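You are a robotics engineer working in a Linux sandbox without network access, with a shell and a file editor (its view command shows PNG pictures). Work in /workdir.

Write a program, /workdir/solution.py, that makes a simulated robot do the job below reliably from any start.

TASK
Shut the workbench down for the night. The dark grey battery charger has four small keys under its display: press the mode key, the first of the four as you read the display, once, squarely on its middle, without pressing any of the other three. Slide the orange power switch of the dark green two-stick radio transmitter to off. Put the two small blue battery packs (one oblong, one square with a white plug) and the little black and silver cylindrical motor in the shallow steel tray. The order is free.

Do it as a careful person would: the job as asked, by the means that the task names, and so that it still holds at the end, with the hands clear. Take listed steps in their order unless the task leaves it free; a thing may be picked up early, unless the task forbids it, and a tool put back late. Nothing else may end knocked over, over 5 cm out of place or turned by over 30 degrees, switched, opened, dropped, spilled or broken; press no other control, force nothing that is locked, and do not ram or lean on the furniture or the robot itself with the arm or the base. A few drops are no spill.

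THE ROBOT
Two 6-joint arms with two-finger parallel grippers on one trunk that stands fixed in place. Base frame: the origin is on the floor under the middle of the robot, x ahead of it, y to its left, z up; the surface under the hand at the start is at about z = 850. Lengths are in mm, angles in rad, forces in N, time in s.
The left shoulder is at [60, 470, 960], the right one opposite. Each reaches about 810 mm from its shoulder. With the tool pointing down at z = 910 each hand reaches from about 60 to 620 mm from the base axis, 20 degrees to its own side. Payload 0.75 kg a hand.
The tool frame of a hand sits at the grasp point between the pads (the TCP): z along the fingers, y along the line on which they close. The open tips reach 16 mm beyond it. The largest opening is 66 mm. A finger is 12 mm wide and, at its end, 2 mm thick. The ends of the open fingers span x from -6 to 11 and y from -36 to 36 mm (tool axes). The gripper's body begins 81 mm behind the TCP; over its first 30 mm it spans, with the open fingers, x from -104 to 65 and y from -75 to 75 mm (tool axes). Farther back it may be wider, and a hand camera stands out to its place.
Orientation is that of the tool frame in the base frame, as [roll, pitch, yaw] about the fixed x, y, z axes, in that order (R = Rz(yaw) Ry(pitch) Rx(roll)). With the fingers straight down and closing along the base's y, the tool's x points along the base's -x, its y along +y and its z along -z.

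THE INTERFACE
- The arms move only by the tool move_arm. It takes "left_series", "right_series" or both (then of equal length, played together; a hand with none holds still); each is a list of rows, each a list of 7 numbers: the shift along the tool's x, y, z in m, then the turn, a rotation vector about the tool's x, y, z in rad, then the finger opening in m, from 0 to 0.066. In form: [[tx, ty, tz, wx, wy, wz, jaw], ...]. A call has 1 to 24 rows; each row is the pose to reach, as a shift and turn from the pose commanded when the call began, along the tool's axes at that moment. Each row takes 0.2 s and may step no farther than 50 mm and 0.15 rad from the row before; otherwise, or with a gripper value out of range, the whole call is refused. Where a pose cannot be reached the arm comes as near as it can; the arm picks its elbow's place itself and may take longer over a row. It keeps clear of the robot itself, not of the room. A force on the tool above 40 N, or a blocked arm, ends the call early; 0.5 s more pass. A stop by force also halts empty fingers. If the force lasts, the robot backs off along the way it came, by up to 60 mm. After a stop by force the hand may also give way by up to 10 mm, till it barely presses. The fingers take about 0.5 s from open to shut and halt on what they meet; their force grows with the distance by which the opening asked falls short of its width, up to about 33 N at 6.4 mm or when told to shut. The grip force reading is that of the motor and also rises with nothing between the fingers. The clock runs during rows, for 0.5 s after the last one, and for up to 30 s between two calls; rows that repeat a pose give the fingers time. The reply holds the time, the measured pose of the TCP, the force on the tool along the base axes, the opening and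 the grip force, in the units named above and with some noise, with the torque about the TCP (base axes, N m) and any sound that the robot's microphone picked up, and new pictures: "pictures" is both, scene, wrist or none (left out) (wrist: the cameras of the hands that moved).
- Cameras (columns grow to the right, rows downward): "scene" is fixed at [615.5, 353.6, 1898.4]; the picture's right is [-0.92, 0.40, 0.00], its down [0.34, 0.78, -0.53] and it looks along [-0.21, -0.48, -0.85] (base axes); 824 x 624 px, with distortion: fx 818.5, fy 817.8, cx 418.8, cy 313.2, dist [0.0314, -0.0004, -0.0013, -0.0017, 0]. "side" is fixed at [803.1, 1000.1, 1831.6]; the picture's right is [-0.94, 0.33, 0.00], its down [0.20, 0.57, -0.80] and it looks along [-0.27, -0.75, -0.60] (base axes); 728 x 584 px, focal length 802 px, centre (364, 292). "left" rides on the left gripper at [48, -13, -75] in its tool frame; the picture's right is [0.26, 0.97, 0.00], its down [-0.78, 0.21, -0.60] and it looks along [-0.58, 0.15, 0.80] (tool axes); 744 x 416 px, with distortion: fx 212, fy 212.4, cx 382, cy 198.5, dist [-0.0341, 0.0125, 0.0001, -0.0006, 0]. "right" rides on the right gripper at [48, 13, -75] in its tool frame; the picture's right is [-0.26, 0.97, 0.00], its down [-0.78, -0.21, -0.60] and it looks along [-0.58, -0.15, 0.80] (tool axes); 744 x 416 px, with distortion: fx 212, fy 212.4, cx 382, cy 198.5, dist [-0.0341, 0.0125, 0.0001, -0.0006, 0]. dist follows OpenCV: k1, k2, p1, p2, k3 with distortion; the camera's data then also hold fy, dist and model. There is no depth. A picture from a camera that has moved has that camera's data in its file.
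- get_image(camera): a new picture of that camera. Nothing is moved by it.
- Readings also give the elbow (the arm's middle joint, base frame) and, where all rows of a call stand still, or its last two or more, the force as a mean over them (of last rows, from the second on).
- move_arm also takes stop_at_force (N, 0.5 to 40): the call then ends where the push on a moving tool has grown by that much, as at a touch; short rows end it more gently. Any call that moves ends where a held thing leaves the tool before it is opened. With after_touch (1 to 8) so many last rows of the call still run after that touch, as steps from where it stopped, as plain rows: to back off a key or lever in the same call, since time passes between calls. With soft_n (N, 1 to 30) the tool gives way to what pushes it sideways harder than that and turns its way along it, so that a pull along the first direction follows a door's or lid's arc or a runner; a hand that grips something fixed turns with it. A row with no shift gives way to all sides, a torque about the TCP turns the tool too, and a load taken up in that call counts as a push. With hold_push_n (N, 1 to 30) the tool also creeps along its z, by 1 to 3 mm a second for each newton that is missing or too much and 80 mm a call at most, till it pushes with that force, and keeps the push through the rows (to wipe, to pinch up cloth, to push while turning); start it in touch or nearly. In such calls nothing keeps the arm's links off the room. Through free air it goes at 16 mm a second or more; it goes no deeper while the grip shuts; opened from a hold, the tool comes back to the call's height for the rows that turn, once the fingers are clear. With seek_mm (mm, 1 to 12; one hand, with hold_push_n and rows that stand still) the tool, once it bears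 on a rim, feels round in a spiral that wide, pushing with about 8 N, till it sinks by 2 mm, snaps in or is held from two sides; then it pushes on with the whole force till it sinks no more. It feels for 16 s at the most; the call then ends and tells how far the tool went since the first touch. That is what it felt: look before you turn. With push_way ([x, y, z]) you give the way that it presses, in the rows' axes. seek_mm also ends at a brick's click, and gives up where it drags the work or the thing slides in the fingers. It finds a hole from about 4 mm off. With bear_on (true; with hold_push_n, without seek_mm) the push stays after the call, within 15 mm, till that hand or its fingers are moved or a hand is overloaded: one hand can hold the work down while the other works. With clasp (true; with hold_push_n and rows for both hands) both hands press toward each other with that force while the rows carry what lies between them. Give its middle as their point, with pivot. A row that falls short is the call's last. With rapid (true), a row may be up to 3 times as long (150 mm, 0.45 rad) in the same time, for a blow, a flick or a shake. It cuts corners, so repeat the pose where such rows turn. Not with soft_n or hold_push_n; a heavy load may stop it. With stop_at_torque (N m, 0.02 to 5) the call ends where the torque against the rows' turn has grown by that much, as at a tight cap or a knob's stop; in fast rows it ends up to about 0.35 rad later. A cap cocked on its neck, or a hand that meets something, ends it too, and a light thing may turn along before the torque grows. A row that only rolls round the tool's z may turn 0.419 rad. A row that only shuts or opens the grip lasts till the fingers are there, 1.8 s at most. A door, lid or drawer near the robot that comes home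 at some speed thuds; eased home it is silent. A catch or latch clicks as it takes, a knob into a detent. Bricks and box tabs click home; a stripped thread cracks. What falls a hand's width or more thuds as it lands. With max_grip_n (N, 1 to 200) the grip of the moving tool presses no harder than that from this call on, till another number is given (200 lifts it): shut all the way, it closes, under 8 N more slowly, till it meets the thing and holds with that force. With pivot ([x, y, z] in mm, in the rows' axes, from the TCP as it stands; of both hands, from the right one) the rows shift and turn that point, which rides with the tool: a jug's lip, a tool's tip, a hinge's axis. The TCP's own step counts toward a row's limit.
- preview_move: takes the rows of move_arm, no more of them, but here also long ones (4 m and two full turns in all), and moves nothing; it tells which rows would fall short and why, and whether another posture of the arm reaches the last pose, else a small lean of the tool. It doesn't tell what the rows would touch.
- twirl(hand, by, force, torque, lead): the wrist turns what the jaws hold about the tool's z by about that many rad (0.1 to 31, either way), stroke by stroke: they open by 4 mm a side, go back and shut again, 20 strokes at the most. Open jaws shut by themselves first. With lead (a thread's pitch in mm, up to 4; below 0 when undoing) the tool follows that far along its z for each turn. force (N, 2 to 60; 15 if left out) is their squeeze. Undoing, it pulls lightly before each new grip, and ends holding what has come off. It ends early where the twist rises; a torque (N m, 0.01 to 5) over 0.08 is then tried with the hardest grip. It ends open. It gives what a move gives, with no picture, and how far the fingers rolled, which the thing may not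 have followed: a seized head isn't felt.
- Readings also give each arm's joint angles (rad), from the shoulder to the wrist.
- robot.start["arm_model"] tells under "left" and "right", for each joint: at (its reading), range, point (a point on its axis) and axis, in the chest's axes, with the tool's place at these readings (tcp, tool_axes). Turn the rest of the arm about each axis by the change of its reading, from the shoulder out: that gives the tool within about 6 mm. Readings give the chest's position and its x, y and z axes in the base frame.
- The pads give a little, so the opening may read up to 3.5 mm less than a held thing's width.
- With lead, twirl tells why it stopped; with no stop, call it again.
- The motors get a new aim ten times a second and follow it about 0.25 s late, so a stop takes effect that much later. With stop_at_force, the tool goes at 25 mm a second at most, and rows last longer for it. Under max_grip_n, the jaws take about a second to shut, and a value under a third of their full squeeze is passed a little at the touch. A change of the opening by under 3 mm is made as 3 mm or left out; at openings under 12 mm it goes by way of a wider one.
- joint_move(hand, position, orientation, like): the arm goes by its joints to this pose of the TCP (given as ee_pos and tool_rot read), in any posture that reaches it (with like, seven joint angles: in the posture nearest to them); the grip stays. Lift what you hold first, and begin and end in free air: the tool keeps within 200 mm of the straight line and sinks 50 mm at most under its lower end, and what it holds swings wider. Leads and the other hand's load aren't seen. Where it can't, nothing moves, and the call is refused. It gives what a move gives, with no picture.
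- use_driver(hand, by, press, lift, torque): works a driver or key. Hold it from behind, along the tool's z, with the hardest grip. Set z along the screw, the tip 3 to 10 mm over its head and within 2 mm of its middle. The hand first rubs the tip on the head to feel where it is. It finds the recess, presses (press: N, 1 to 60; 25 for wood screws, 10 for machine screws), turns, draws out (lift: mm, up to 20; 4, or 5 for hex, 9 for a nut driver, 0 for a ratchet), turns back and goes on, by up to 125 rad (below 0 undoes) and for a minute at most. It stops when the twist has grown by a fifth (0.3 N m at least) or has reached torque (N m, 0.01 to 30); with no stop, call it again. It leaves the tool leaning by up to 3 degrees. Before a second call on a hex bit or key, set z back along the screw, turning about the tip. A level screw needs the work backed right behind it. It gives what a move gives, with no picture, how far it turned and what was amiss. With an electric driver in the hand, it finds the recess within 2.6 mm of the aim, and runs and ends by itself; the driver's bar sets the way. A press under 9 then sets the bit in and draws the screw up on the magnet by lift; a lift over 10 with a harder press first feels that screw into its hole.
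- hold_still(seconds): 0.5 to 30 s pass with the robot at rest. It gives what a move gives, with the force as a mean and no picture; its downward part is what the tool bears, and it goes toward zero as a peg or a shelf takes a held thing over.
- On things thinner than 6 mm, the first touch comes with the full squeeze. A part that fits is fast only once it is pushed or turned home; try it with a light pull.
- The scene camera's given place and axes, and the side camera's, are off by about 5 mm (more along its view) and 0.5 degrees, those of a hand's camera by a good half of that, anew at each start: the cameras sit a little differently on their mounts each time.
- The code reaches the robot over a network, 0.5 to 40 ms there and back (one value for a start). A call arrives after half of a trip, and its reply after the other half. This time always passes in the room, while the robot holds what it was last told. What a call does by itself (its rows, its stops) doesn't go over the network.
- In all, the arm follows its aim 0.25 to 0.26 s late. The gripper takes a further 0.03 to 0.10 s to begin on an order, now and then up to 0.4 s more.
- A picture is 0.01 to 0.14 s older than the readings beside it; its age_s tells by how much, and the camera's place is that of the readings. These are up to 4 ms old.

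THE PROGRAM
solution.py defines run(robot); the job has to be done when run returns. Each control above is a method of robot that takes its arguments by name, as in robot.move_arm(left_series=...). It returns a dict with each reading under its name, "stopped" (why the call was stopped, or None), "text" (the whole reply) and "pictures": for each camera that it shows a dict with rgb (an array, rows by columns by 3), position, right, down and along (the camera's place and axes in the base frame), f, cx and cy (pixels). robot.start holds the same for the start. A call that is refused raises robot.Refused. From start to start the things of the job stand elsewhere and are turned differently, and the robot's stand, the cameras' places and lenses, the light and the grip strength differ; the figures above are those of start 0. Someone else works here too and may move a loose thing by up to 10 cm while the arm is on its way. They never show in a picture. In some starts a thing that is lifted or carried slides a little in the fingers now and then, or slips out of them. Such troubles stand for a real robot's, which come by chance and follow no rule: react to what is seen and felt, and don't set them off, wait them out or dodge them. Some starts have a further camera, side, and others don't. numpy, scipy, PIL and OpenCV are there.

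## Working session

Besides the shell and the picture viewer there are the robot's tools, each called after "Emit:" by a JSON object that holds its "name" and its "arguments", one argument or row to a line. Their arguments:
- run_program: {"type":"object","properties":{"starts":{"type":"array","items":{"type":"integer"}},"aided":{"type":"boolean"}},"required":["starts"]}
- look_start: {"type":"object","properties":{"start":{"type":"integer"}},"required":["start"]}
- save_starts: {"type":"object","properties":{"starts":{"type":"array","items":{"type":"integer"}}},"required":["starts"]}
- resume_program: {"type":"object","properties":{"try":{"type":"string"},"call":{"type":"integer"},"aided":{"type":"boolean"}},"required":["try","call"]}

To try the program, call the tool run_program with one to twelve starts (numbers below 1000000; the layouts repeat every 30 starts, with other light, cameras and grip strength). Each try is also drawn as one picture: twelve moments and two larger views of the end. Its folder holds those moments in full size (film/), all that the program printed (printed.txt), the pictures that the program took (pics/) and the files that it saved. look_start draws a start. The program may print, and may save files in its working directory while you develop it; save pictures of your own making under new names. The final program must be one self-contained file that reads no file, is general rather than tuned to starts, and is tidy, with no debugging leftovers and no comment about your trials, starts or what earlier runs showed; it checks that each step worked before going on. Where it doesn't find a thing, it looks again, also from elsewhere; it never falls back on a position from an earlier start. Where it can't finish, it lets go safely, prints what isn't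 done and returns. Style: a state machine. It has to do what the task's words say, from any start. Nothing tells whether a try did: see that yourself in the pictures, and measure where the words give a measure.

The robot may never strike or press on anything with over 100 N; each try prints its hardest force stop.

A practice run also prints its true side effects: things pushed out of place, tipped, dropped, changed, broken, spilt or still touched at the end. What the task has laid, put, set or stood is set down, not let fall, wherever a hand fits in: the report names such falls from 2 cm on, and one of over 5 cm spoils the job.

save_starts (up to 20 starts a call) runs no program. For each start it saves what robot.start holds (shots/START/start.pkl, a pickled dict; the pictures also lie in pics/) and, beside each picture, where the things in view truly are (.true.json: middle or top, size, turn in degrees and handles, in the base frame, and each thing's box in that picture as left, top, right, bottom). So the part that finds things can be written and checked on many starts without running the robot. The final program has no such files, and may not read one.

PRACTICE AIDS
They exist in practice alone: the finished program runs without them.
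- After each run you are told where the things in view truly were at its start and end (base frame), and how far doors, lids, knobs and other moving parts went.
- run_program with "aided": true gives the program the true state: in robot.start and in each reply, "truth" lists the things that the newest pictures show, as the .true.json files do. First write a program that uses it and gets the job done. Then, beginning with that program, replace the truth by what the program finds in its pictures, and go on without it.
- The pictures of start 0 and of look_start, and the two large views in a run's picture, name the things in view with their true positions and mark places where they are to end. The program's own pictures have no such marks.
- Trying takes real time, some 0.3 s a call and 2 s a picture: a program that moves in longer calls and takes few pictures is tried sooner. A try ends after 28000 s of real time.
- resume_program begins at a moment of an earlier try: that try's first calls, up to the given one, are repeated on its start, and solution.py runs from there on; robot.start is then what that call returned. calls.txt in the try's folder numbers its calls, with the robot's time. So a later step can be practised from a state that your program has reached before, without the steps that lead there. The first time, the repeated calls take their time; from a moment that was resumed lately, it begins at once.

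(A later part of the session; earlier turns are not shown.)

```bash
cd /workdir; mkdir -p dev/out; cat > dev/summ.py <<'E'
import pickle, json, numpy as np, glob, sys
for i in range(40):
    s=pickle.load(open(f'shots/{i}/start.pkl','rb'))
    T={}
    for f in glob.glob(f'shots/{i}/pics/*.true.json'):
        for t in json.load(open(f))['things']:
            if 'centre' in t: T[t['name']]=t
    def g(n):
        t=T.get(n)
        if not t: return 'None'
        return f"{[int(x) for x in t['centre']]} {t.get('yaw',t.get('axis'))}"
    print(i,list(s['pictures'].keys()),'key',g('charger mode key'),'| sw',g('radio power switch'),T['radio power switch']['now'],'| tray',g('steel parts tray'),'| flat',g('flat battery pack'),'| small',g('small battery pack'),'| mot',g('brushless motor'))
    print('     ', s['left_ee_pos'], s['right_ee_pos'], s['chest position'], s['pictures']['scene']['position'], s['pictures']['scene']['f'], s['pictures']['scene']['rgb'].shape, s['pictures']['right']['f'], s['pictures']['right']['rgb'].shape)
E
python3 dev/summ.py
cat > dev/mont.py <<'E'
import pickle, numpy as np, cv2
for k in range(5):
    ims=[]
    for i in range(k*6,k*6+6):
        s=pickle.load(open(f'shots/{i}/start.pkl','rb'))
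        im=s['pictures']['scene']['rgb'][:,:,::-1].copy()
        im=cv2.resize(im,(824*4//5,624*4//5),interpolation=cv2.INTER_AREA)
        cv2.putText(im,str(i),(10,30),0,1,(0,255,255),2)
        ims.append(im)
    cv2.imwrite(f'dev/out/m{k}.png',np.vstack([np.hstack(ims[:3]),np.hstack(ims[3:])]))
E
python3 dev/mont.py
```

```text
0 ['scene', 'right', 'left', 'side'] key [759, -212, 883] [0.43, 0.06, -0.9] | sw [406, 71, 892] [1.0, 0.0, 0.0] 10.0 | tray [420, -159, 860] -90.0 | flat [332, -319, 856] 83.0 | small [398, -51, 855] -146.0 | mot [403, -307, 858] 85.0
      [397.1, 470.0, 1117.2] [304.5, -287.4, 1121.9] [0.1, 0.1, 960.0] [ 615.5  353.6 1898.4] 818.5 (624, 824, 3) 212.0 (416, 744, 3)
1 ['scene', 'right', 'left', 'side'] key [758, -312, 883] [0.43, 0.06, -0.9] | sw [459, 130, 892] [1.0, 0.0, 0.0] 10.0 | tray None | flat [398, -284, 856] -27.0 | small [291, -55, 855] -169.0 | mot [437, -210, 858] -122.0
      [300.5, 470.3, 1158.8] [213.8, -691.2, 1147.8] [-0.0, 0.1, 959.9] [ 908.8  799.9 1410.4] 673.3 (624, 824, 3) 212.0 (416, 744, 3)
2 ['scene', 'right', 'left', 'side'] key [758, -262, 883] [0.43, 0.06, -0.9] | sw [406, 2, 892] [1.0, 0.0, 0.0] 10.0 | tray [420, -228, 860] -90.0 | flat [323, -234, 856] -21.0 | small [262, -201, 855] 31.0 | mot [526, -359, 858] 15.0
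      [300.2, 469.8, 1157.9] [301.1, -339.9, 1186.8] [0.1, 0.2, 960.1] [ 548.9  948.7 1350.5] 836.4 (624, 824, 3) 212.0 (416, 744, 3)
3 ['scene', 'right', 'left', 'side'] key [759, -262, 883] [0.43, 0.06, -0.9] | sw [476, 180, 892] [1.0, 0.0, 0.0] 10.0 | tray [490, -50, 860] -90.0 | flat [261, -43, 856] -80.0 | small [330, 117, 855] -65.0 | mot [345, -118, 858] 15.0
      [259.6, 130.0, 1120.3] [256.9, -652.8, 1112.6] [-0.1, -0.1, 960.0] [ 950.8  463.5 1283.8] 613.4 (624, 824, 3) 212.0 (416, 744, 3)
4 ['scene', 'right', 'left', 'side'] key [759, -262, 883] [0.43, 0.06, -0.9] | sw [406, 15, 892] [1.0, 0.0, 0.0] 10.0 | tray [420, -215, 860] -90.0 | flat [374, -360, 856] 31.0 | small [248, -228, 855] -160.0 | mot [342, -420, 858] -147.0
      [300.3, 470.2, 1158.2] [269.8, -320.0, 1193.8] [0.0, 0.1, 960.2] [ 752.5  865.2 1274.9] 727.5 (624, 824, 3) 212.0 (416, 744, 3)
5 ['scene', 'right', 'left', 'side'] key [758, -312, 883] [0.43, 0.06, -0.9] | sw [500, 130, 892] [1.0, 0.0, 0.0] 10.0 | tray [514, -100, 860] -90.0 | flat [367, -134, 856] -29.0 | small [319, 63, 855] -155.0 | mot [414, -336, 858] -31.0
      [283.2, 64.8, 1119.3] [284.0, -211.8, 1120.8] [0.3, 0.0, 959.8] [ 741.5  741.9 1196.5] 836.4 (624, 824, 3) 212.0 (416, 744, 3)
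6 ['scene', 'right', 'left', 'side'] key [759, -312, 883] [0.43, 0.06, -0.9] | sw [443, 130, 892] [1.0, 0.0, 0.0] 10.0 | tray [457, -100, 860] -90.0 | flat [294, -20, 856] -168.0 | small [341, -82, 855] -161.0 | mot [522, -330, 858] -11.0
      [276.9, 87.8, 1120.0] [287.7, -207.0, 1121.4] [-0.0, 0.0, 960.0] [ 986.9  557.  1349.8] 709.2 (624, 824, 3) 212.0 (416, 744, 3)
7 ['scene', 'right', 'left', 'side'] key [759, -262, 883] [0.43, 0.06, -0.9] | sw [406, 81, 892] [1.0, 0.0, 0.0] 10.0 | tray [420, -149, 860] -90.0 | flat [248, -234, 856] -110.0 | small [307, -65, 855] -99.0 | mot [415, -324, 858] 115.0
      [397.0, 470.6, 1116.5] [292.1, -200.6, 1121.2] [0.1, 0.0, 960.1] [   3.4  962.5 1264.6] 836.4 (624, 824, 3) 212.0 (416, 744, 3)
8 ['scene', 'right', 'left', 'side'] key [759, -212, 883] [0.43, 0.06, -0.9] | sw [406, 134, 892] [1.0, 0.0, 0.0] 10.0 | tray [420, -96, 860] -90.0 | flat [285, -158, 856] -100.0 | small [284, -25, 855] 4.0 | mot [281, -285, 858] -119.0
      [294.4, 29.7, 1119.9] [292.9, -199.0, 1120.8] [-0.2, 0.0, 960.0] [1010.7  575.8 1204.2] 836.4 (624, 824, 3) 212.0 (416, 744, 3)
9 ['scene', 'right', 'left', 'side'] key [759, -212, 883] [0.43, 0.06, -0.9] | sw [406, 176, 892] [1.0, 0.0, 0.0] 10.0 | tray [420, -54, 860] -90.0 | flat [320, -51, 856] -176.0 | small [263, -54, 855] -57.0 | mot [465, -276, 858] -155.0
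      [277.9, 85.4, 1120.0] [238.3, -670.7, 1113.0] [0.1, 0.1, 959.9] [ 789.1  607.5 1381.4] 632.2 (624, 824, 3) 212.0 (416, 744, 3)
10 ['scene', 'right', 'left', 'side'] key [758, -262, 883] [0.43, 0.06, -0.9] | sw [461, 180, 892] [1.0, 0.0, 0.0] 10.0 | tray [475, -50, 860] -90.0 | flat [381, -139, 856] 14.0 | small [331, 30, 855] 49.0 | mot [497, -156, 858] -54.0
      [264.7, 119.9, 1142.0] [243.5, -665.7, 1112.4] [-0.0, -0.1, 960.1] [ 237.4  681.8 1287. ] 836.4 (624, 824, 3) 212.0 (416, 744, 3)
11 ['scene', 'right', 'left', 'side'] key [759, -262, 883] [0.43, 0.06, -0.9] | sw [344, 180, 892] [1.0, 0.0, 0.0] 10.0 | tray [358, -50, 860] -90.0 | flat [314, -160, 856] -123.0 | small [265, 1, 855] 81.0 | mot [286, -270, 858] -30.0
      [274.8, 93.6, 1119.7] [229.6, -679.5, 1150.6] [-0.2, -0.1, 959.8] [ 705.4 1059.6 1379.5] 836.4 (624, 824, 3) 212.0 (416, 744, 3)
12 ['scene', 'right', 'left', 'side'] key [758, -262, 883] [0.43, 0.06, -0.9] | sw [457, 180, 892] [1.0, 0.0, 0.0] 10.0 | tray [471, -50, 860] -90.0 | flat [349, -56, 856] 25.0 | small [331, 134, 855] -63.0 | mot [380, -272, 858] -21.0
      [278.8, 81.7, 1119.8] [247.9, -661.9, 1114.1] [-0.1, 0.0, 959.8] [ 598.5 1037.8 1335.1] 836.4 (624, 824, 3) 212.0 (416, 744, 3)
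13 ['scene', 'right', 'left', 'side'] key [759, -312, 883] [0.43, 0.06, -0.9] | sw [406, 175, 892] [1.0, 0.0, 0.0] 10.0 | tray [420, -55, 860] -90.0 | flat [442, -162, 856] 166.0 | small [289, -124, 855] -180.0 | mot [399, -233, 858] 26.0
      [275.7, 90.9, 1119.6] [222.7, -683.4, 1115.4] [0.0, -0.1, 960.0] [ 974.3  630.8 1209. ] 657.4 (624, 824, 3) 212.0 (416, 744, 3)
14 ['scene', 'right', 'left', 'side'] key [758, -312, 883] [0.43, 0.06, -0.9] | sw [458, 130, 892] [1.0, 0.0, 0.0] 10.0 | tray [472, -100, 860] -90.0 | flat [385, -128, 856] -121.0 | small [296, -30, 855] 14.0 | mot [336, -220, 858] 84.0
      [278.3, 82.2, 1119.1] [223.2, -683.7, 1134.7] [-0.0, -0.1, 960.2] [ 457.7  625.4 1407.6] 817.3 (624, 824, 3) 212.0 (416, 744, 3)
15 ['scene', 'right', 'left', 'side'] key [758, -262, 883] [0.43, 0.06, -0.9] | sw [406, 118, 892] [1.0, 0.0, 0.0] 10.0 | tray [420, -112, 860] -90.0 | flat [254, -261, 856] 39.0 | small [248, 26, 855] -92.0 | mot [338, -247, 858] -44.0
      [285.4, 53.9, 1118.8] [282.6, -213.6, 1121.2] [-0.2, 0.0, 960.0] [ 458.5  809.5 1307.4] 836.4 (624, 824, 3) 212.0 (416, 744, 3)
16 ['scene', 'right', 'left', 'side'] key [759, -312, 883] [0.43, 0.06, -0.9] | sw [492, 130, 892] [1.0, 0.0, 0.0] 10.0 | tray [506, -100, 860] -90.0 | flat [256, -107, 856] 130.0 | small [356, 2, 855] 172.0 | mot [338, -267, 858] -104.0
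      [275.7, 91.3, 1119.5] [224.5, -682.3, 1115.0] [-0.1, 0.1, 960.0] [ 771.5  568.2 1241.4] 641.5 (624, 824, 3) 212.0 (416, 744, 3)
17 ['scene', 'right', 'left', 'side'] key [759, -262, 883] [0.43, 0.06, -0.9] | sw [452, 180, 892] [1.0, 0.0, 0.0] 10.0 | tray [466, -50, 860] -90.0 | flat [370, -147, 856] 7.0 | small [330, 60, 855] 156.0 | mot [413, -220, 858] 92.0
      [277.9, 85.1, 1119.7] [241.3, -668.2, 1114.1] [0.1, 0.0, 960.2] [ 748.4  656.1 1303.4] 666.8 (624, 824, 3) 212.0 (416, 744, 3)
18 ['scene', 'right', 'left', 'side'] key [809, -312, 883] [0.43, 0.06, -0.9] | sw [456, 64, 892] [1.0, 0.0, 0.0] 10.0 | tray [470, -166, 860] -90.0 | flat [496, -271, 856] -15.0 | small [313, -83, 855] 179.0 | mot [369, -276, 858] -72.0
      [285.3, 53.2, 1119.5] [197.3, -702.1, 1155.5] [0.1, -0.1, 959.8] [ 776.9  568.9 1391.2] 658.7 (624, 824, 3) 212.0 (416, 744, 3)
19 ['scene', 'right', 'left', 'side'] key [759, -362, 883] [0.43, 0.06, -0.9] | sw [406, 116, 892] [1.0, 0.0, 0.0] 10.0 | tray [420, -114, 860] -90.0 | flat [310, -54, 856] -15.0 | small [276, 1, 855] 169.0 | mot [503, -187, 858] 11.0
      [287.5, 42.3, 1118.9] [225.3, -681.0, 1114.3] [0.1, 0.1, 960.0] [ 538.3  674.6 1265.2] 750.4 (624, 824, 3) 212.0 (416, 744, 3)
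20 ['scene', 'right', 'left', 'side'] key [759, -262, 883] [0.43, 0.06, -0.9] | sw [406, 223, 892] [1.0, 0.0, 0.0] 10.0 | tray [420, -7, 860] -90.0 | flat [261, -113, 856] -74.0 | small [289, 72, 855] -127.0 | mot [414, -180, 858] -9.0
      [269.4, 108.5, 1146.7] [253.7, -655.9, 1113.0] [-0.2, 0.2, 959.8] [ 743.1  643.1 1362.5] 604.2 (624, 824, 3) 212.0 (416, 744, 3)
21 ['scene', 'right', 'left', 'side'] key [759, -212, 883] [0.43, 0.06, -0.9] | sw [498, 230, 892] [1.0, 0.0, 0.0] 10.0 | tray [512, 0, 860] -90.0 | flat [363, 24, 856] 5.0 | small [433, 54, 855] 123.0 | mot [488, -192, 858] 122.0
      [260.6, 128.4, 1120.2] [263.2, -644.9, 1114.1] [0.1, -0.1, 960.0] [ 646.   654.3 1385.2] 709.3 (624, 824, 3) 212.0 (416, 744, 3)
22 ['scene', 'right', 'left', 'side'] key [759, -212, 883] [0.43, 0.06, -0.9] | sw [406, 100, 892] [1.0, 0.0, 0.0] 10.0 | tray [420, -130, 860] -90.0 | flat [248, -242, 856] 14.0 | small [299, -116, 855] 99.0 | mot [323, -216, 858] 120.0
      [286.4, 48.5, 1118.7] [280.3, -217.4, 1165.8] [0.0, 0.3, 960.1] [ 506.3  819.1 1261.9] 836.4 (624, 824, 3) 212.0 (416, 744, 3)
23 ['scene', 'right', 'left', 'side'] key [809, -312, 883] [0.43, 0.06, -0.9] | sw [390, 130, 892] [1.0, 0.0, 0.0] 10.0 | tray [404, -100, 860] -90.0 | flat [301, -251, 856] 25.0 | small [320, -60, 855] 166.0 | mot [432, -285, 858] -80.0
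      [282.7, 69.7, 1119.0] [322.6, -266.1, 1121.1] [-0.1, 0.1, 959.8] [ 582.8  810.3 1292.8] 762.0 (624, 824, 3) 212.0 (416, 744, 3)
24 ['scene', 'right', 'left', 'side'] key [759, -262, 883] [0.43, 0.06, -0.9] | sw [406, 118, 892] [1.0, 0.0, 0.0] 10.0 | tray [420, -112, 860] -90.0 | flat [330, -182, 856] -130.0 | small [332, -31, 855] 18.0 | mot [453, -248, 858] -65.0
      [287.4, 43.7, 1119.2] [285.6, -210.2, 1140.8] [-0.1, -0.1, 960.0] [ 685.4  748.7 1277.3] 836.4 (624, 824, 3) 212.0 (416, 744, 3)
25 ['scene', 'right', 'left', 'side'] key [759, -212, 883] [0.43, 0.06, -0.9] | sw [406, 287, 892] [1.0, 0.0, 0.0] 10.0 | tray [420, 57, 860] -90.0 | flat [264, 76, 856] 46.0 | small [300, 200, 855] -150.0 | mot [518, -55, 858] 137.0
      [295.9, 195.4, 1121.0] [373.4, -659.2, 1108.6] [0.1, 0.1, 959.8] [-305.   488.  1180.7] 784.2 (624, 824, 3) 212.0 (416, 744, 3)
26 ['scene', 'right', 'left', 'side'] key [758, -212, 883] [0.43, 0.06, -0.9] | sw [406, 64, 892] [1.0, 0.0, 0.0] 10.0 | tray None | flat [307, -297, 856] 126.0 | small [269, -97, 855] -82.0 | mot [275, -380, 858] -141.0
      [396.5, 470.0, 1117.4] [363.2, -361.5, 1121.2] [0.1, 0.1, 960.0] [ 907.5  751.5 1383. ] 718.0 (624, 824, 3) 212.0 (416, 744, 3)
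27 ['scene', 'right', 'left', 'side'] key [759, -312, 883] [0.43, 0.06, -0.9] | sw [406, 182, 892] [1.0, 0.0, 0.0] 10.0 | tray [420, -48, 860] -90.0 | flat [290, -219, 856] -25.0 | small [280, 6, 855] 165.0 | mot [348, -117, 858] -148.0
      [285.5, 55.1, 1119.7] [234.4, -674.3, 1111.5] [-0.1, 0.1, 960.1] [ 498.7  737.7 1220.4] 731.3 (624, 824, 3) 212.0 (416, 744, 3)
28 ['scene', 'right', 'left', 'side'] key [758, -262, 883] [0.43, 0.06, -0.9] | sw [406, 107, 892] [1.0, 0.0, 0.0] 10.0 | tray [420, -123, 860] -90.0 | flat [331, -290, 856] -27.0 | small [286, 79, 855] 88.0 | mot [309, -196, 858] 119.0
      [279.8, 79.0, 1140.5] [217.1, -689.0, 1152.8] [0.2, 0.1, 960.0] [ 661.   647.3 1238.5] 656.9 (624, 824, 3) 212.0 (416, 744, 3)
29 ['scene', 'right', 'left', 'side'] key [759, -212, 883] [0.43, 0.06, -0.9] | sw [406, 47, 892] [1.0, 0.0, 0.0] 10.0 | tray [420, -183, 860] -90.0 | flat [291, -100, 856] 66.0 | small [253, -220, 855] 172.0 | mot [519, -255, 858] 39.0
      [397.0, 470.4, 1116.3] [289.4, -204.8, 1121.0] [0.1, -0.1, 960.0] [ 226.  1026.2 1266.1] 836.4 (624, 824, 3) 212.0 (416, 744, 3)
30 ['scene', 'right', 'left', 'side'] key [759, -212, 883] [0.43, 0.06, -0.9] | sw [406, 71, 892] [1.0, 0.0, 0.0] 10.0 | tray [420, -159, 860] -90.0 | flat [332, -319, 856] 83.0 | small [398, -51, 855] -146.0 | mot [403, -307, 858] 85.0
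      [285.9, 51.5, 1118.7] [287.2, -206.6, 1120.7] [0.0, -0.1, 960.0] [1021.8  465.  1264.9] 723.1 (624, 824, 3) 212.0 (416, 744, 3)
31 ['scene', 'right', 'left', 'side'] key [758, -312, 883] [0.43, 0.06, -0.9] | sw [459, 130, 892] [1.0, 0.0, 0.0] 10.0 | tray [473, -100, 860] -90.0 | flat [398, -284, 856] -27.0 | small [291, -55, 855] -169.0 | mot [437, -210, 858] -122.0
      [285.9, 50.6, 1122.0] [213.5, -690.4, 1115.5] [0.0, 0.0, 960.0] [ 940.5  887.4 1505. ] 836.4 (624, 824, 3) 212.0 (416, 744, 3)
32 ['scene', 'right', 'left', 'side'] key [758, -262, 883] [0.43, 0.06, -0.9] | sw [406, 2, 892] [1.0, 0.0, 0.0] 10.0 | tray [420, -228, 860] -90.0 | flat [323, -234, 856] -21.0 | small [262, -201, 855] 31.0 | mot [526, -359, 858] 15.0
      [397.0, 469.7, 1117.2] [364.0, -328.3, 1121.6] [0.1, -0.1, 960.0] [ 695.4  916.  1350.6] 836.4 (624, 824, 3) 212.0 (416, 744, 3)
33 ['scene', 'right', 'left', 'side'] key [759, -262, 883] [0.43, 0.06, -0.9] | sw [476, 180, 892] [1.0, 0.0, 0.0] 10.0 | tray [490, -50, 860] -90.0 | flat [261, -43, 856] -80.0 | small [330, 117, 855] -65.0 | mot [345, -118, 858] 15.0
      [261.3, 126.4, 1120.4] [257.3, -653.5, 1138.3] [0.0, -0.1, 960.0] [ 991.   400.2 1344.7] 619.9 (624, 824, 3) 212.0 (416, 744, 3)
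34 ['scene', 'right', 'left', 'side'] key [758, -262, 883] [0.43, 0.06, -0.9] | sw [406, 15, 892] [1.0, 0.0, 0.0] 10.0 | tray [420, -215, 860] -90.0 | flat [374, -360, 856] 31.0 | small [248, -228, 855] -160.0 | mot [342, -420, 858] -147.0
      [396.4, 470.1, 1116.8] [327.6, -426.2, 1121.5] [-0.0, 0.1, 960.0] [ 559.4  897.2 1310.9] 836.4 (624, 824, 3) 212.0 (416, 744, 3)
35 ['scene', 'right', 'left', 'side'] key [758, -312, 883] [0.43, 0.06, -0.9] | sw [500, 130, 892] [1.0, 0.0, 0.0] 10.0 | tray [514, -100, 860] -90.0 | flat [367, -134, 856] -29.0 | small [319, 63, 855] -155.0 | mot [414, -336, 858] -31.0
      [286.2, 50.3, 1119.0] [285.1, -210.5, 1120.7] [0.1, -0.0, 960.1] [ 467.1  741.9 1366.1] 836.4 (624, 824, 3) 212.0 (416, 744, 3)
36 ['scene', 'right', 'left', 'side'] key [759, -312, 883] [0.43, 0.06, -0.9] | sw [443, 130, 892] [1.0, 0.0, 0.0] 10.0 | tray [457, -100, 860] -90.0 | flat [294, -20, 856] -168.0 | small [341, -82, 855] -161.0 | mot [522, -330, 858] -11.0
      [279.0, 81.1, 1119.4] [221.5, -684.8, 1113.2] [-0.2, -0.2, 960.0] [ 796.3  562.6 1340.8] 625.7 (624, 824, 3) 212.0 (416, 744, 3)
37 ['scene', 'right', 'left', 'side'] key [759, -262, 883] [0.43, 0.06, -0.9] | sw [406, 81, 892] [1.0, 0.0, 0.0] 10.0 | tray [420, -149, 860] -90.0 | flat [248, -234, 856] -110.0 | small [307, -65, 855] -99.0 | mot [415, -324, 858] 115.0
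      [396.9, 470.7, 1117.4] [303.0, -289.1, 1122.2] [0.2, -0.1, 959.9] [ 195.6 1028.9 1235.9] 836.4 (624, 824, 3) 212.0 (416, 744, 3)
38 ['scene', 'right', 'left', 'side'] key [759, -212, 883] [0.43, 0.06, -0.9] | sw [406, 134, 892] [1.0, 0.0, 0.0] 10.0 | tray [420, -96, 860] -90.0 | flat [285, -158, 856] -100.0 | small [284, -25, 855] 4.0 | mot [281, -285, 858] -119.0
      [287.9, 43.8, 1119.5] [300.0, -188.8, 1120.4] [-0.1, -0.0, 960.0] [ 897.4  668.4 1205.2] 720.2 (624, 824, 3) 212.0 (416, 744, 3)
39 ['scene', 'right', 'left', 'side'] key [759, -212, 883] [0.43, 0.06, -0.9] | sw [406, 176, 892] [1.0, 0.0, 0.0] 10.0 | tray [420, -54, 860] -90.0 | flat [320, -51, 856] -176.0 | small [263, -54, 855] -57.0 | mot [465, -276, 858] -155.0
      [284.4, 59.0, 1119.6] [238.1, -671.0, 1113.1] [0.2, -0.0, 959.8] [ 559.9  727.5 1198.4] 686.2 (624, 824, 3) 212.0 (416, 744, 3)
```

View /workdir/dev/out/m0.png

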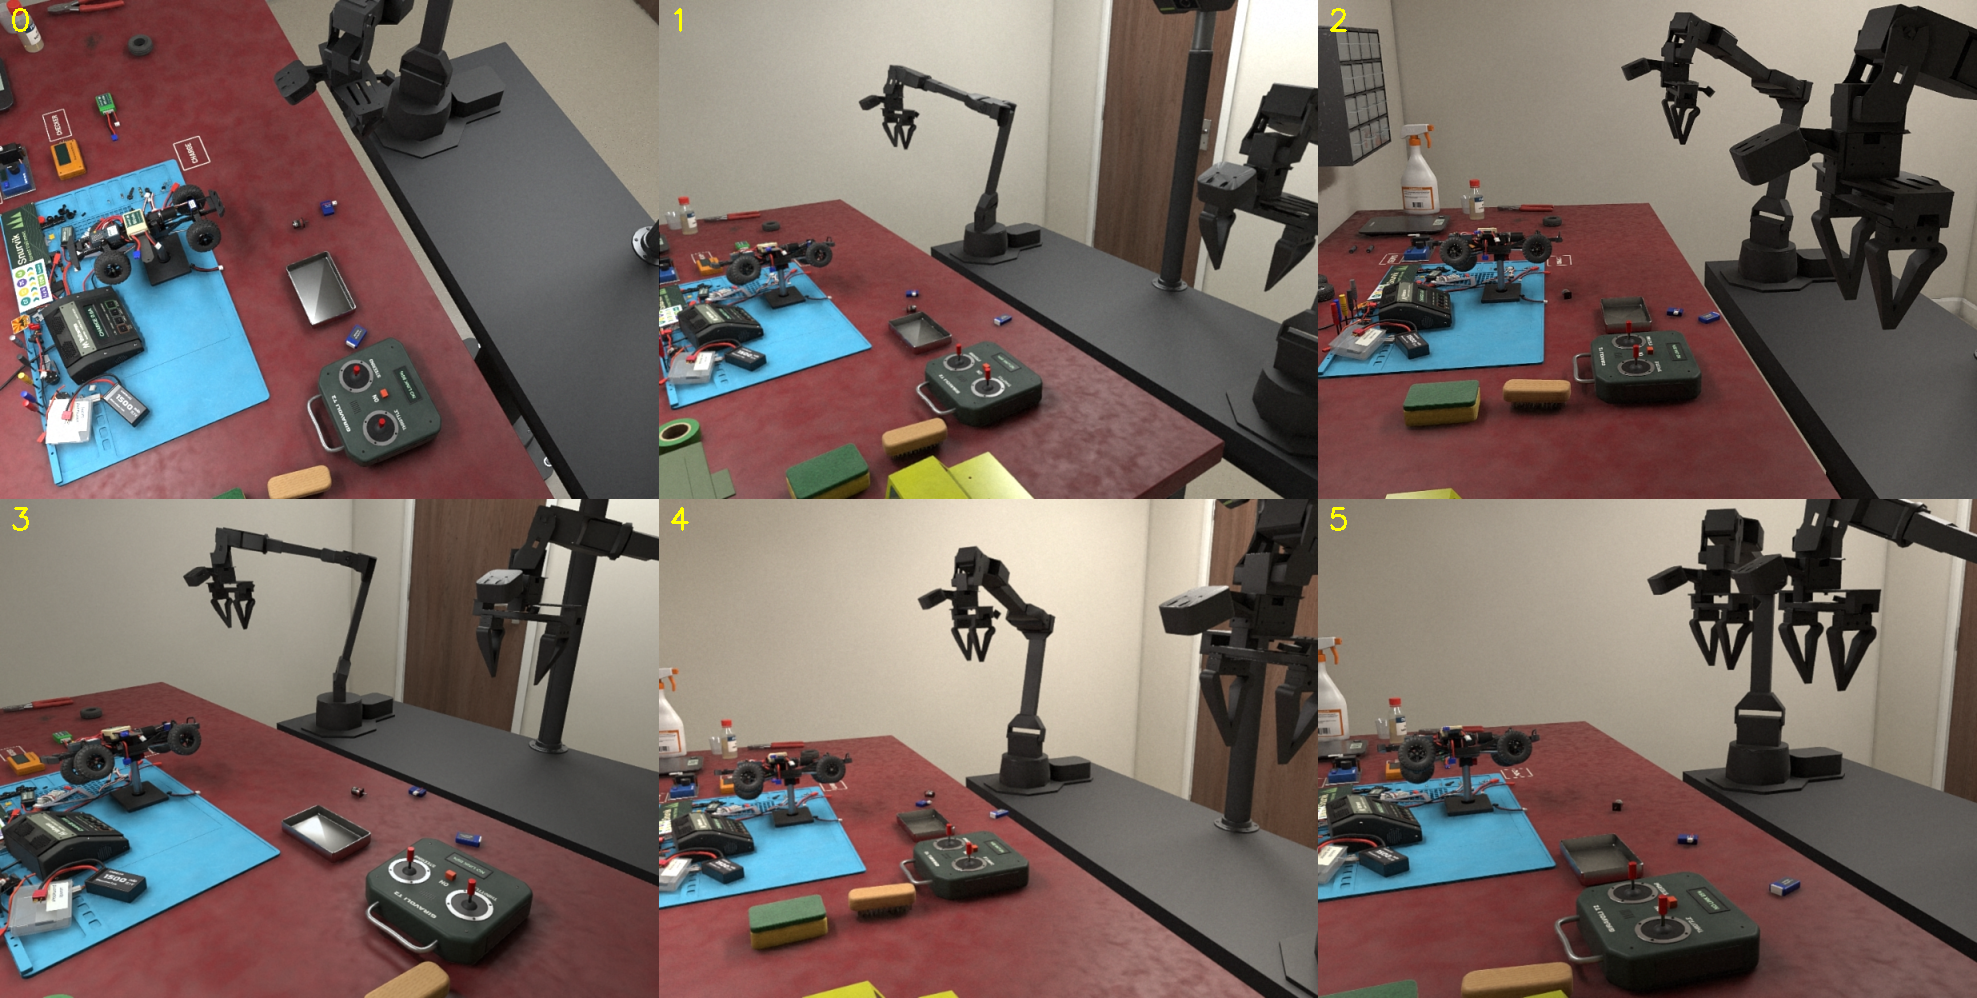

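View /workdir/dev/out/m1.png

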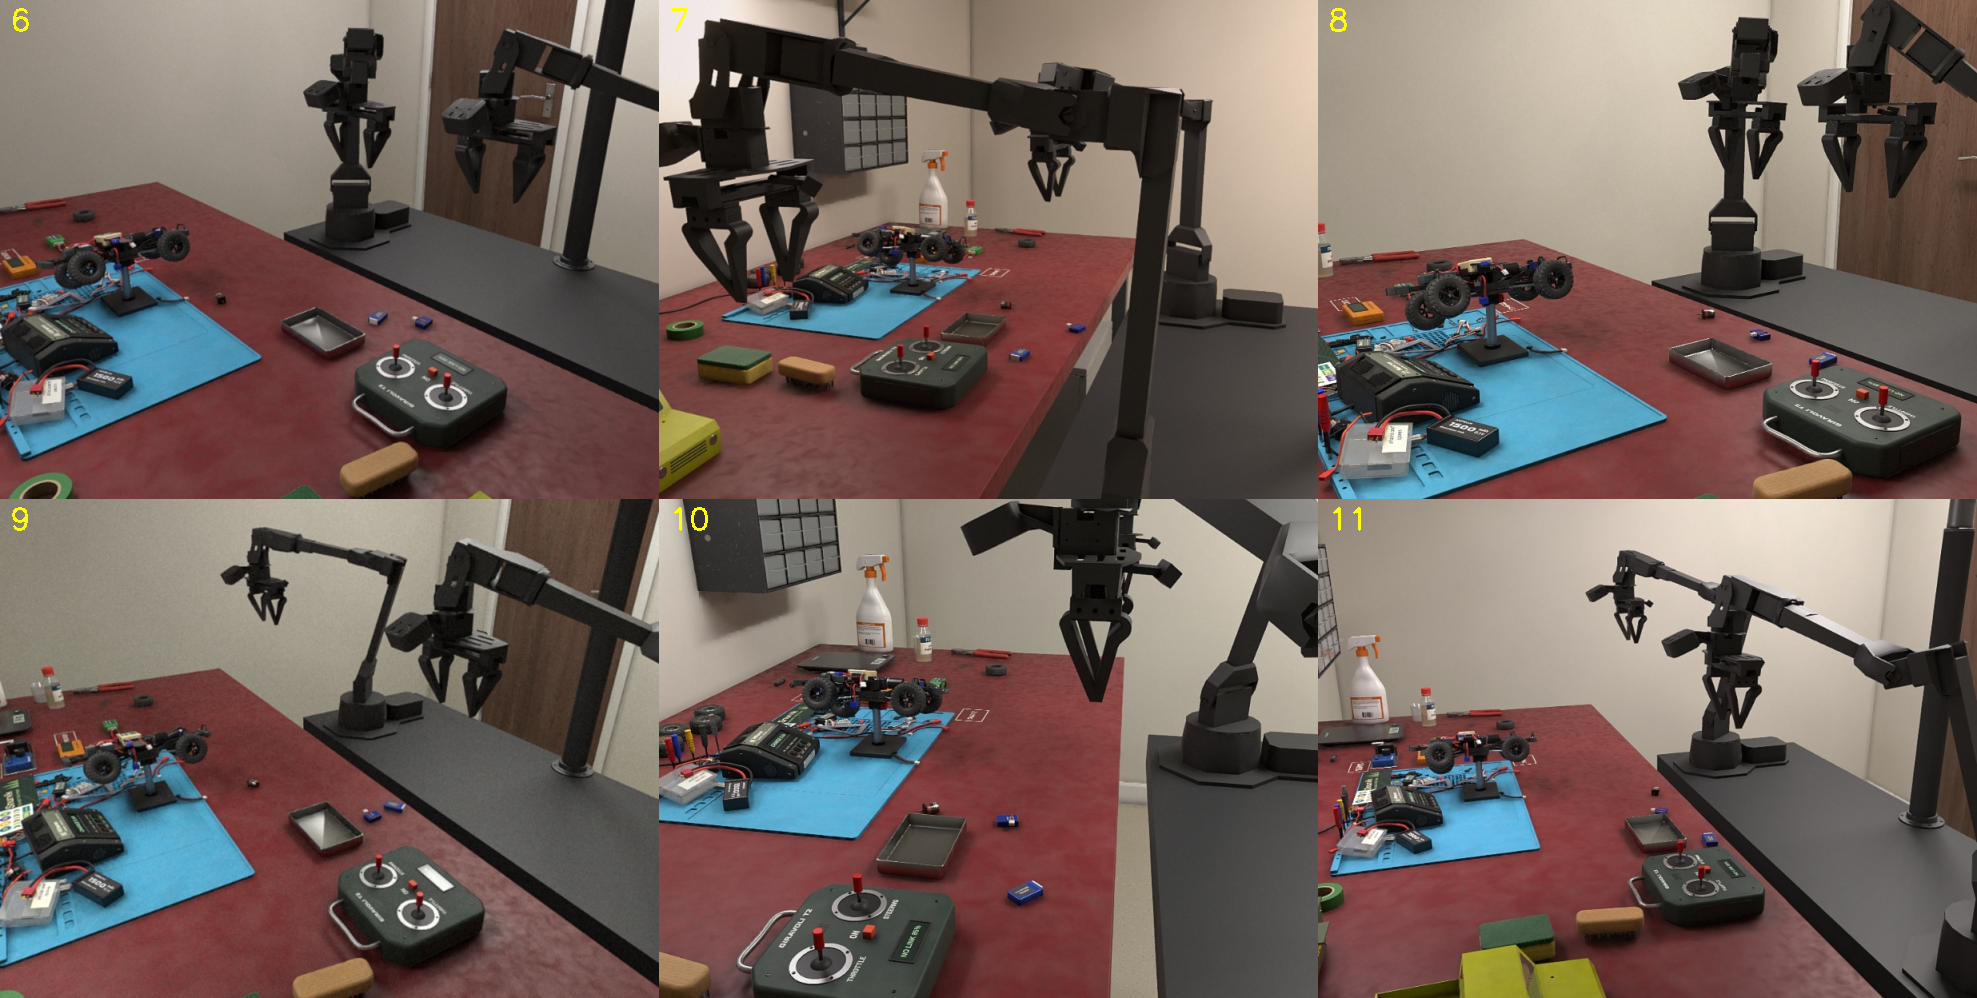

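View /workdir/dev/out/m4.png

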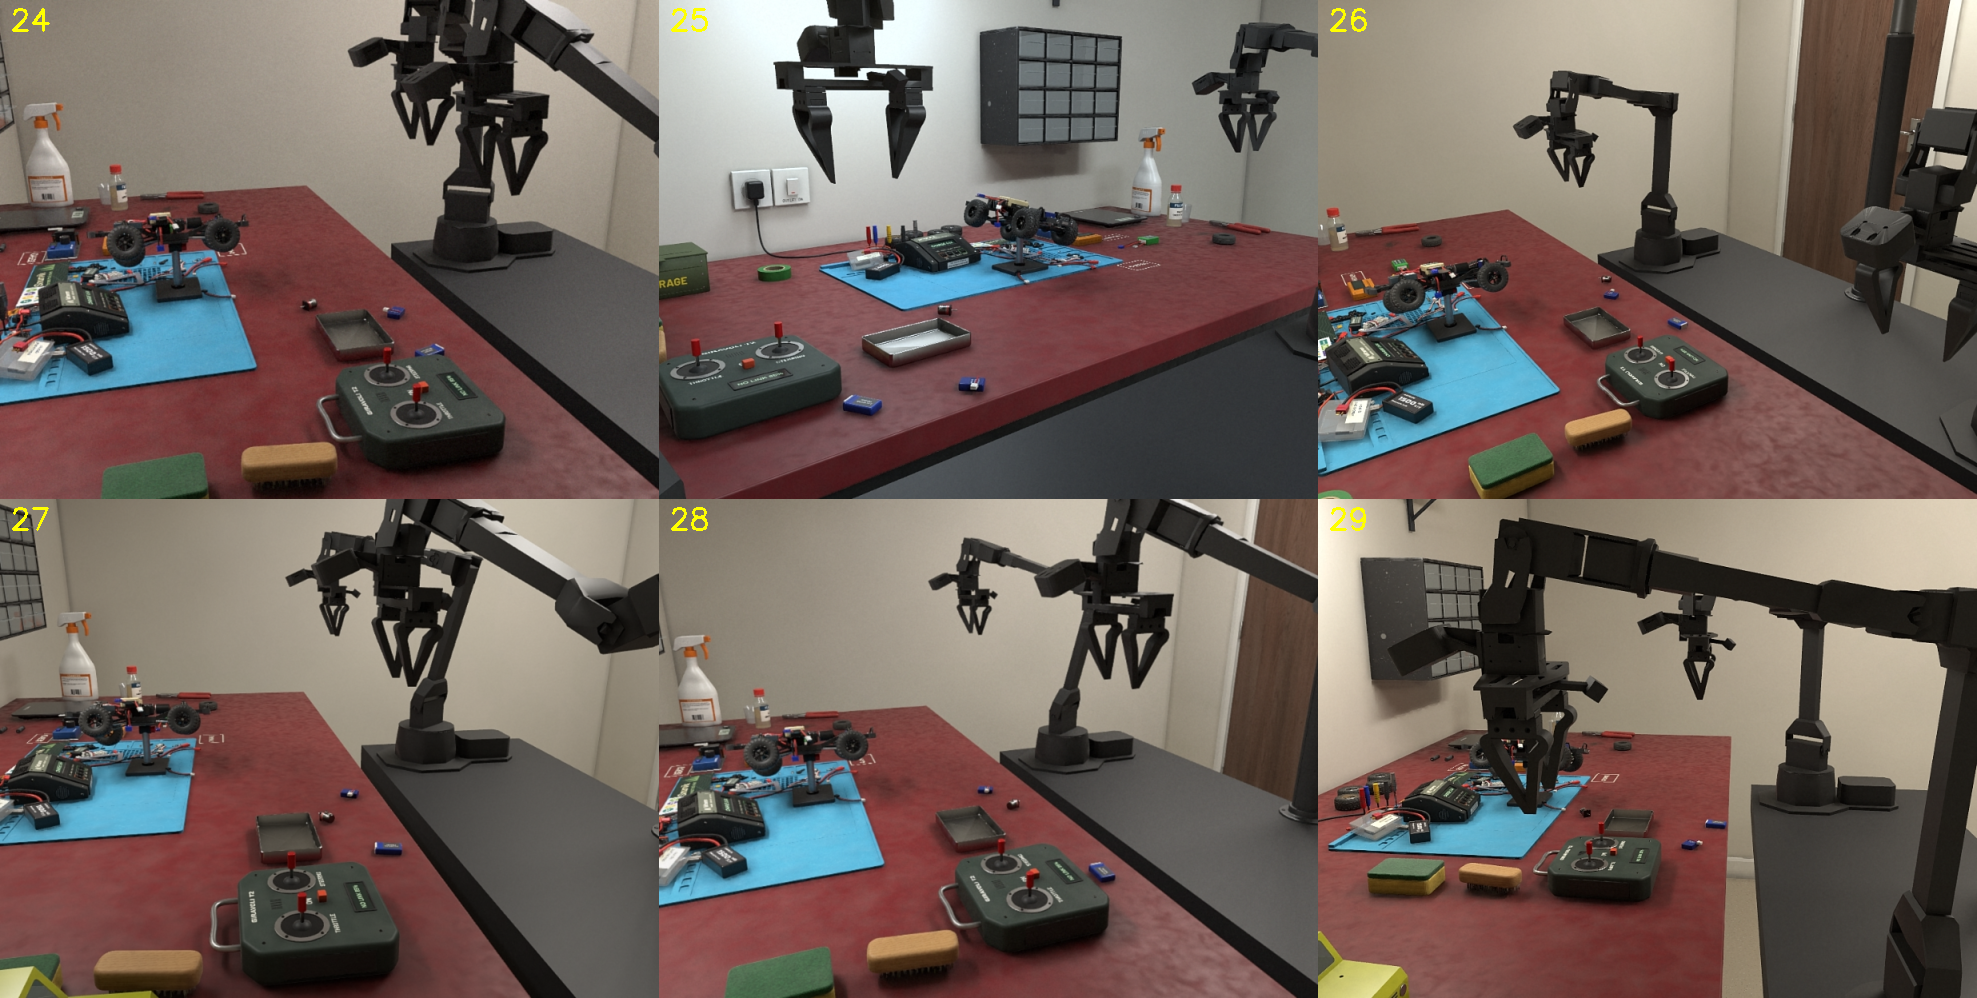

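```bash
cd /workdir; cat > dev/summ2.py <<'E'
import pickle, json, numpy as np, glob, sys
names=set()
for i in range(30):
    s=pickle.load(open(f'shots/{i}/start.pkl','rb'))
    T={}
    for f in glob.glob(f'shots/{i}/pics/*.true.json'):
        for t in json.load(open(f))['things']:
            if 'centre' in t: T[t['name']]=t; names.add(t['name'])
    k=np.array(T['charger mode key']['centre'])
    print(i,k,{n[:18]:(np.array(T[n]['centre'])-k).astype(int).tolist() for n in T if 'wheel' in n or 'plug' in n or 'shell' in n}, s['pictures']['side']['position'], s['pictures']['side']['f'])
print(names)
E
python3 dev/summ2.py
python3 - <<'E'
import cv2
a=cv2.imread('/workdir/shots/0/pics/000_scene.png')
c=cv2.resize(a[220:490,20:300],None,fx=4,fy=4,interpolation=cv2.INTER_CUBIC)
cv2.imwrite('/workdir/dev/out/z.png',c)
E
```

```text
0 [ 759. -212.  883.] {'front right wheel': [-178, -68, 83], 'front left wheel': [-178, -170, 55], 'pickup body shell': [-70, 667, 5], 'cream pack balance': [-103, -64, 105]} [ 803.1 1000.1 1831.6] 802.3
1 [ 758. -312.  883.] {} [ 422.6  934.5 2007.5] 802.3
2 [ 758. -262.  883.] {'front right wheel': [-177, -68, 83], 'front left wheel': [-177, -170, 55], 'cream pack balance': [-102, -64, 105]} [ 824.1 -588.1 1627.7] 503.3
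3 [ 759. -262.  883.] {'front left wheel': [-178, -170, 55]} [ 379.6  494.8 1607.7] 597.7
4 [ 759. -262.  883.] {'front right wheel': [-178, -68, 83], 'front left wheel': [-178, -170, 55], 'cream pack balance': [-103, -64, 105]} [ 300.6  679.4 1671.8] 802.3
5 [ 758. -312.  883.] {'front right wheel': [-177, -68, 83]} [ 789.9 -734.9 1534.4] 602.5
6 [ 759. -312.  883.] {'front right wheel': [-178, -68, 83], 'cream pack balance': [-103, -64, 105]} [ 324.5  679.6 1533.8] 769.4
7 [ 759. -262.  883.] {'front right wheel': [-178, -68, 83], 'pickup body shell': [-70, 667, 5]} [ 956.6 -598.7 1512.5] 586.0
8 [ 759. -212.  883.] {'front right wheel': [-178, -68, 83], 'front left wheel': [-178, -170, 55], 'cream pack balance': [-103, -64, 105]} [ 539.3  613.5 1602.8] 733.6
9 [ 759. -212.  883.] {} [ 430.3  735.  1941.2] 802.3
10 [ 758. -262.  883.] {'front left wheel': [-177, -170, 55]} [ 997.5  720.7 1759.6] 802.3
11 [ 759. -262.  883.] {} [ 836.1  649.7 1978.1] 802.3
12 [ 758. -262.  883.] {'front left wheel': [-177, -170, 55]} [ 757.9  487.2 1580.6] 592.2
13 [ 759. -312.  883.] {'front left wheel': [-178, -170, 55]} [ 387.6  558.4 1662.5] 749.3
14 [ 758. -312.  883.] {'front left wheel': [-177, -170, 55]} [ -45.7 -762.4 1659.8] 610.6
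15 [ 758. -262.  883.] {'front right wheel': [-177, -68, 83]} [ 861.2 -660.4 1541.7] 603.4
16 [ 759. -312.  883.] {'front left wheel': [-178, -170, 55]} [ 767.5  561.1 1935.8] 799.5
17 [ 759. -262.  883.] {'front left wheel': [-178, -170, 55]} [ 775.9 -982.3 1517.1] 649.6
18 [ 809. -312.  883.] {} [ -46.8 -729.7 1712.3] 574.4
19 [ 759. -362.  883.] {'front left wheel': [-178, -170, 55]} [ 874.9 -896.3 1569.7] 659.9
20 [ 759. -262.  883.] {'front left wheel': [-178, -170, 55]} [ 852.5  419.2 2099.2] 802.3
21 [ 759. -212.  883.] {'front left wheel': [-178, -170, 55]} [ 818.  -632.9 1774.9] 707.5
22 [ 759. -212.  883.] {'front right wheel': [-178, -68, 83], 'front left wheel': [-178, -170, 55]} [ 991.6  401.4 1528.6] 675.9
23 [ 809. -312.  883.] {'front right wheel': [-178, -68, 83], 'front left wheel': [-178, -170, 55]} [ 805.1  392.2 1750.4] 576.6
24 [ 759. -262.  883.] {'front right wheel': [-178, -68, 83]} [1015.5 -558.9 1475.1] 605.6
25 [ 759. -212.  883.] {'front left wheel': [-178, -170, 55]} [ 711.   397.6 1746.4] 553.4
26 [ 758. -212.  883.] {'front right wheel': [-177, -68, 83], 'front left wheel': [-177, -170, 55]} [ 862.4 -524.7 1627. ] 555.2
27 [ 759. -312.  883.] {'front left wheel': [-178, -170, 55]} [ 854.5 -917.1 2061. ] 802.3
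28 [ 758. -262.  883.] {} [ 689.2  673.8 1906.3] 802.3
29 [ 759. -212.  883.] {'front right wheel': [-178, -68, 83], 'pickup body shell': [-70, 667, 5], 'front left wheel': [-178, -170, 55]} [1007.3  806.3 1973.3] 802.3
{'cream pack balance plug', 'front left wheel', 'balance wire', 'flat battery pack', 'steering tie rod', 'front right wheel', 'small battery pack', 'steel parts tray', 'pickup body shell', 'charger start key', 'battery strap', 'charger mode key', 'charger plus key', 'motor lead', 'throttle stick', 'radio transmitter', 'radio power switch', 'steering stick', 'charger minus key', 'right steering knuckle', 'left steering knuckle', 'bald tyre', 'brushless motor', 'cleaning brush', 'charge lead socket'}
```

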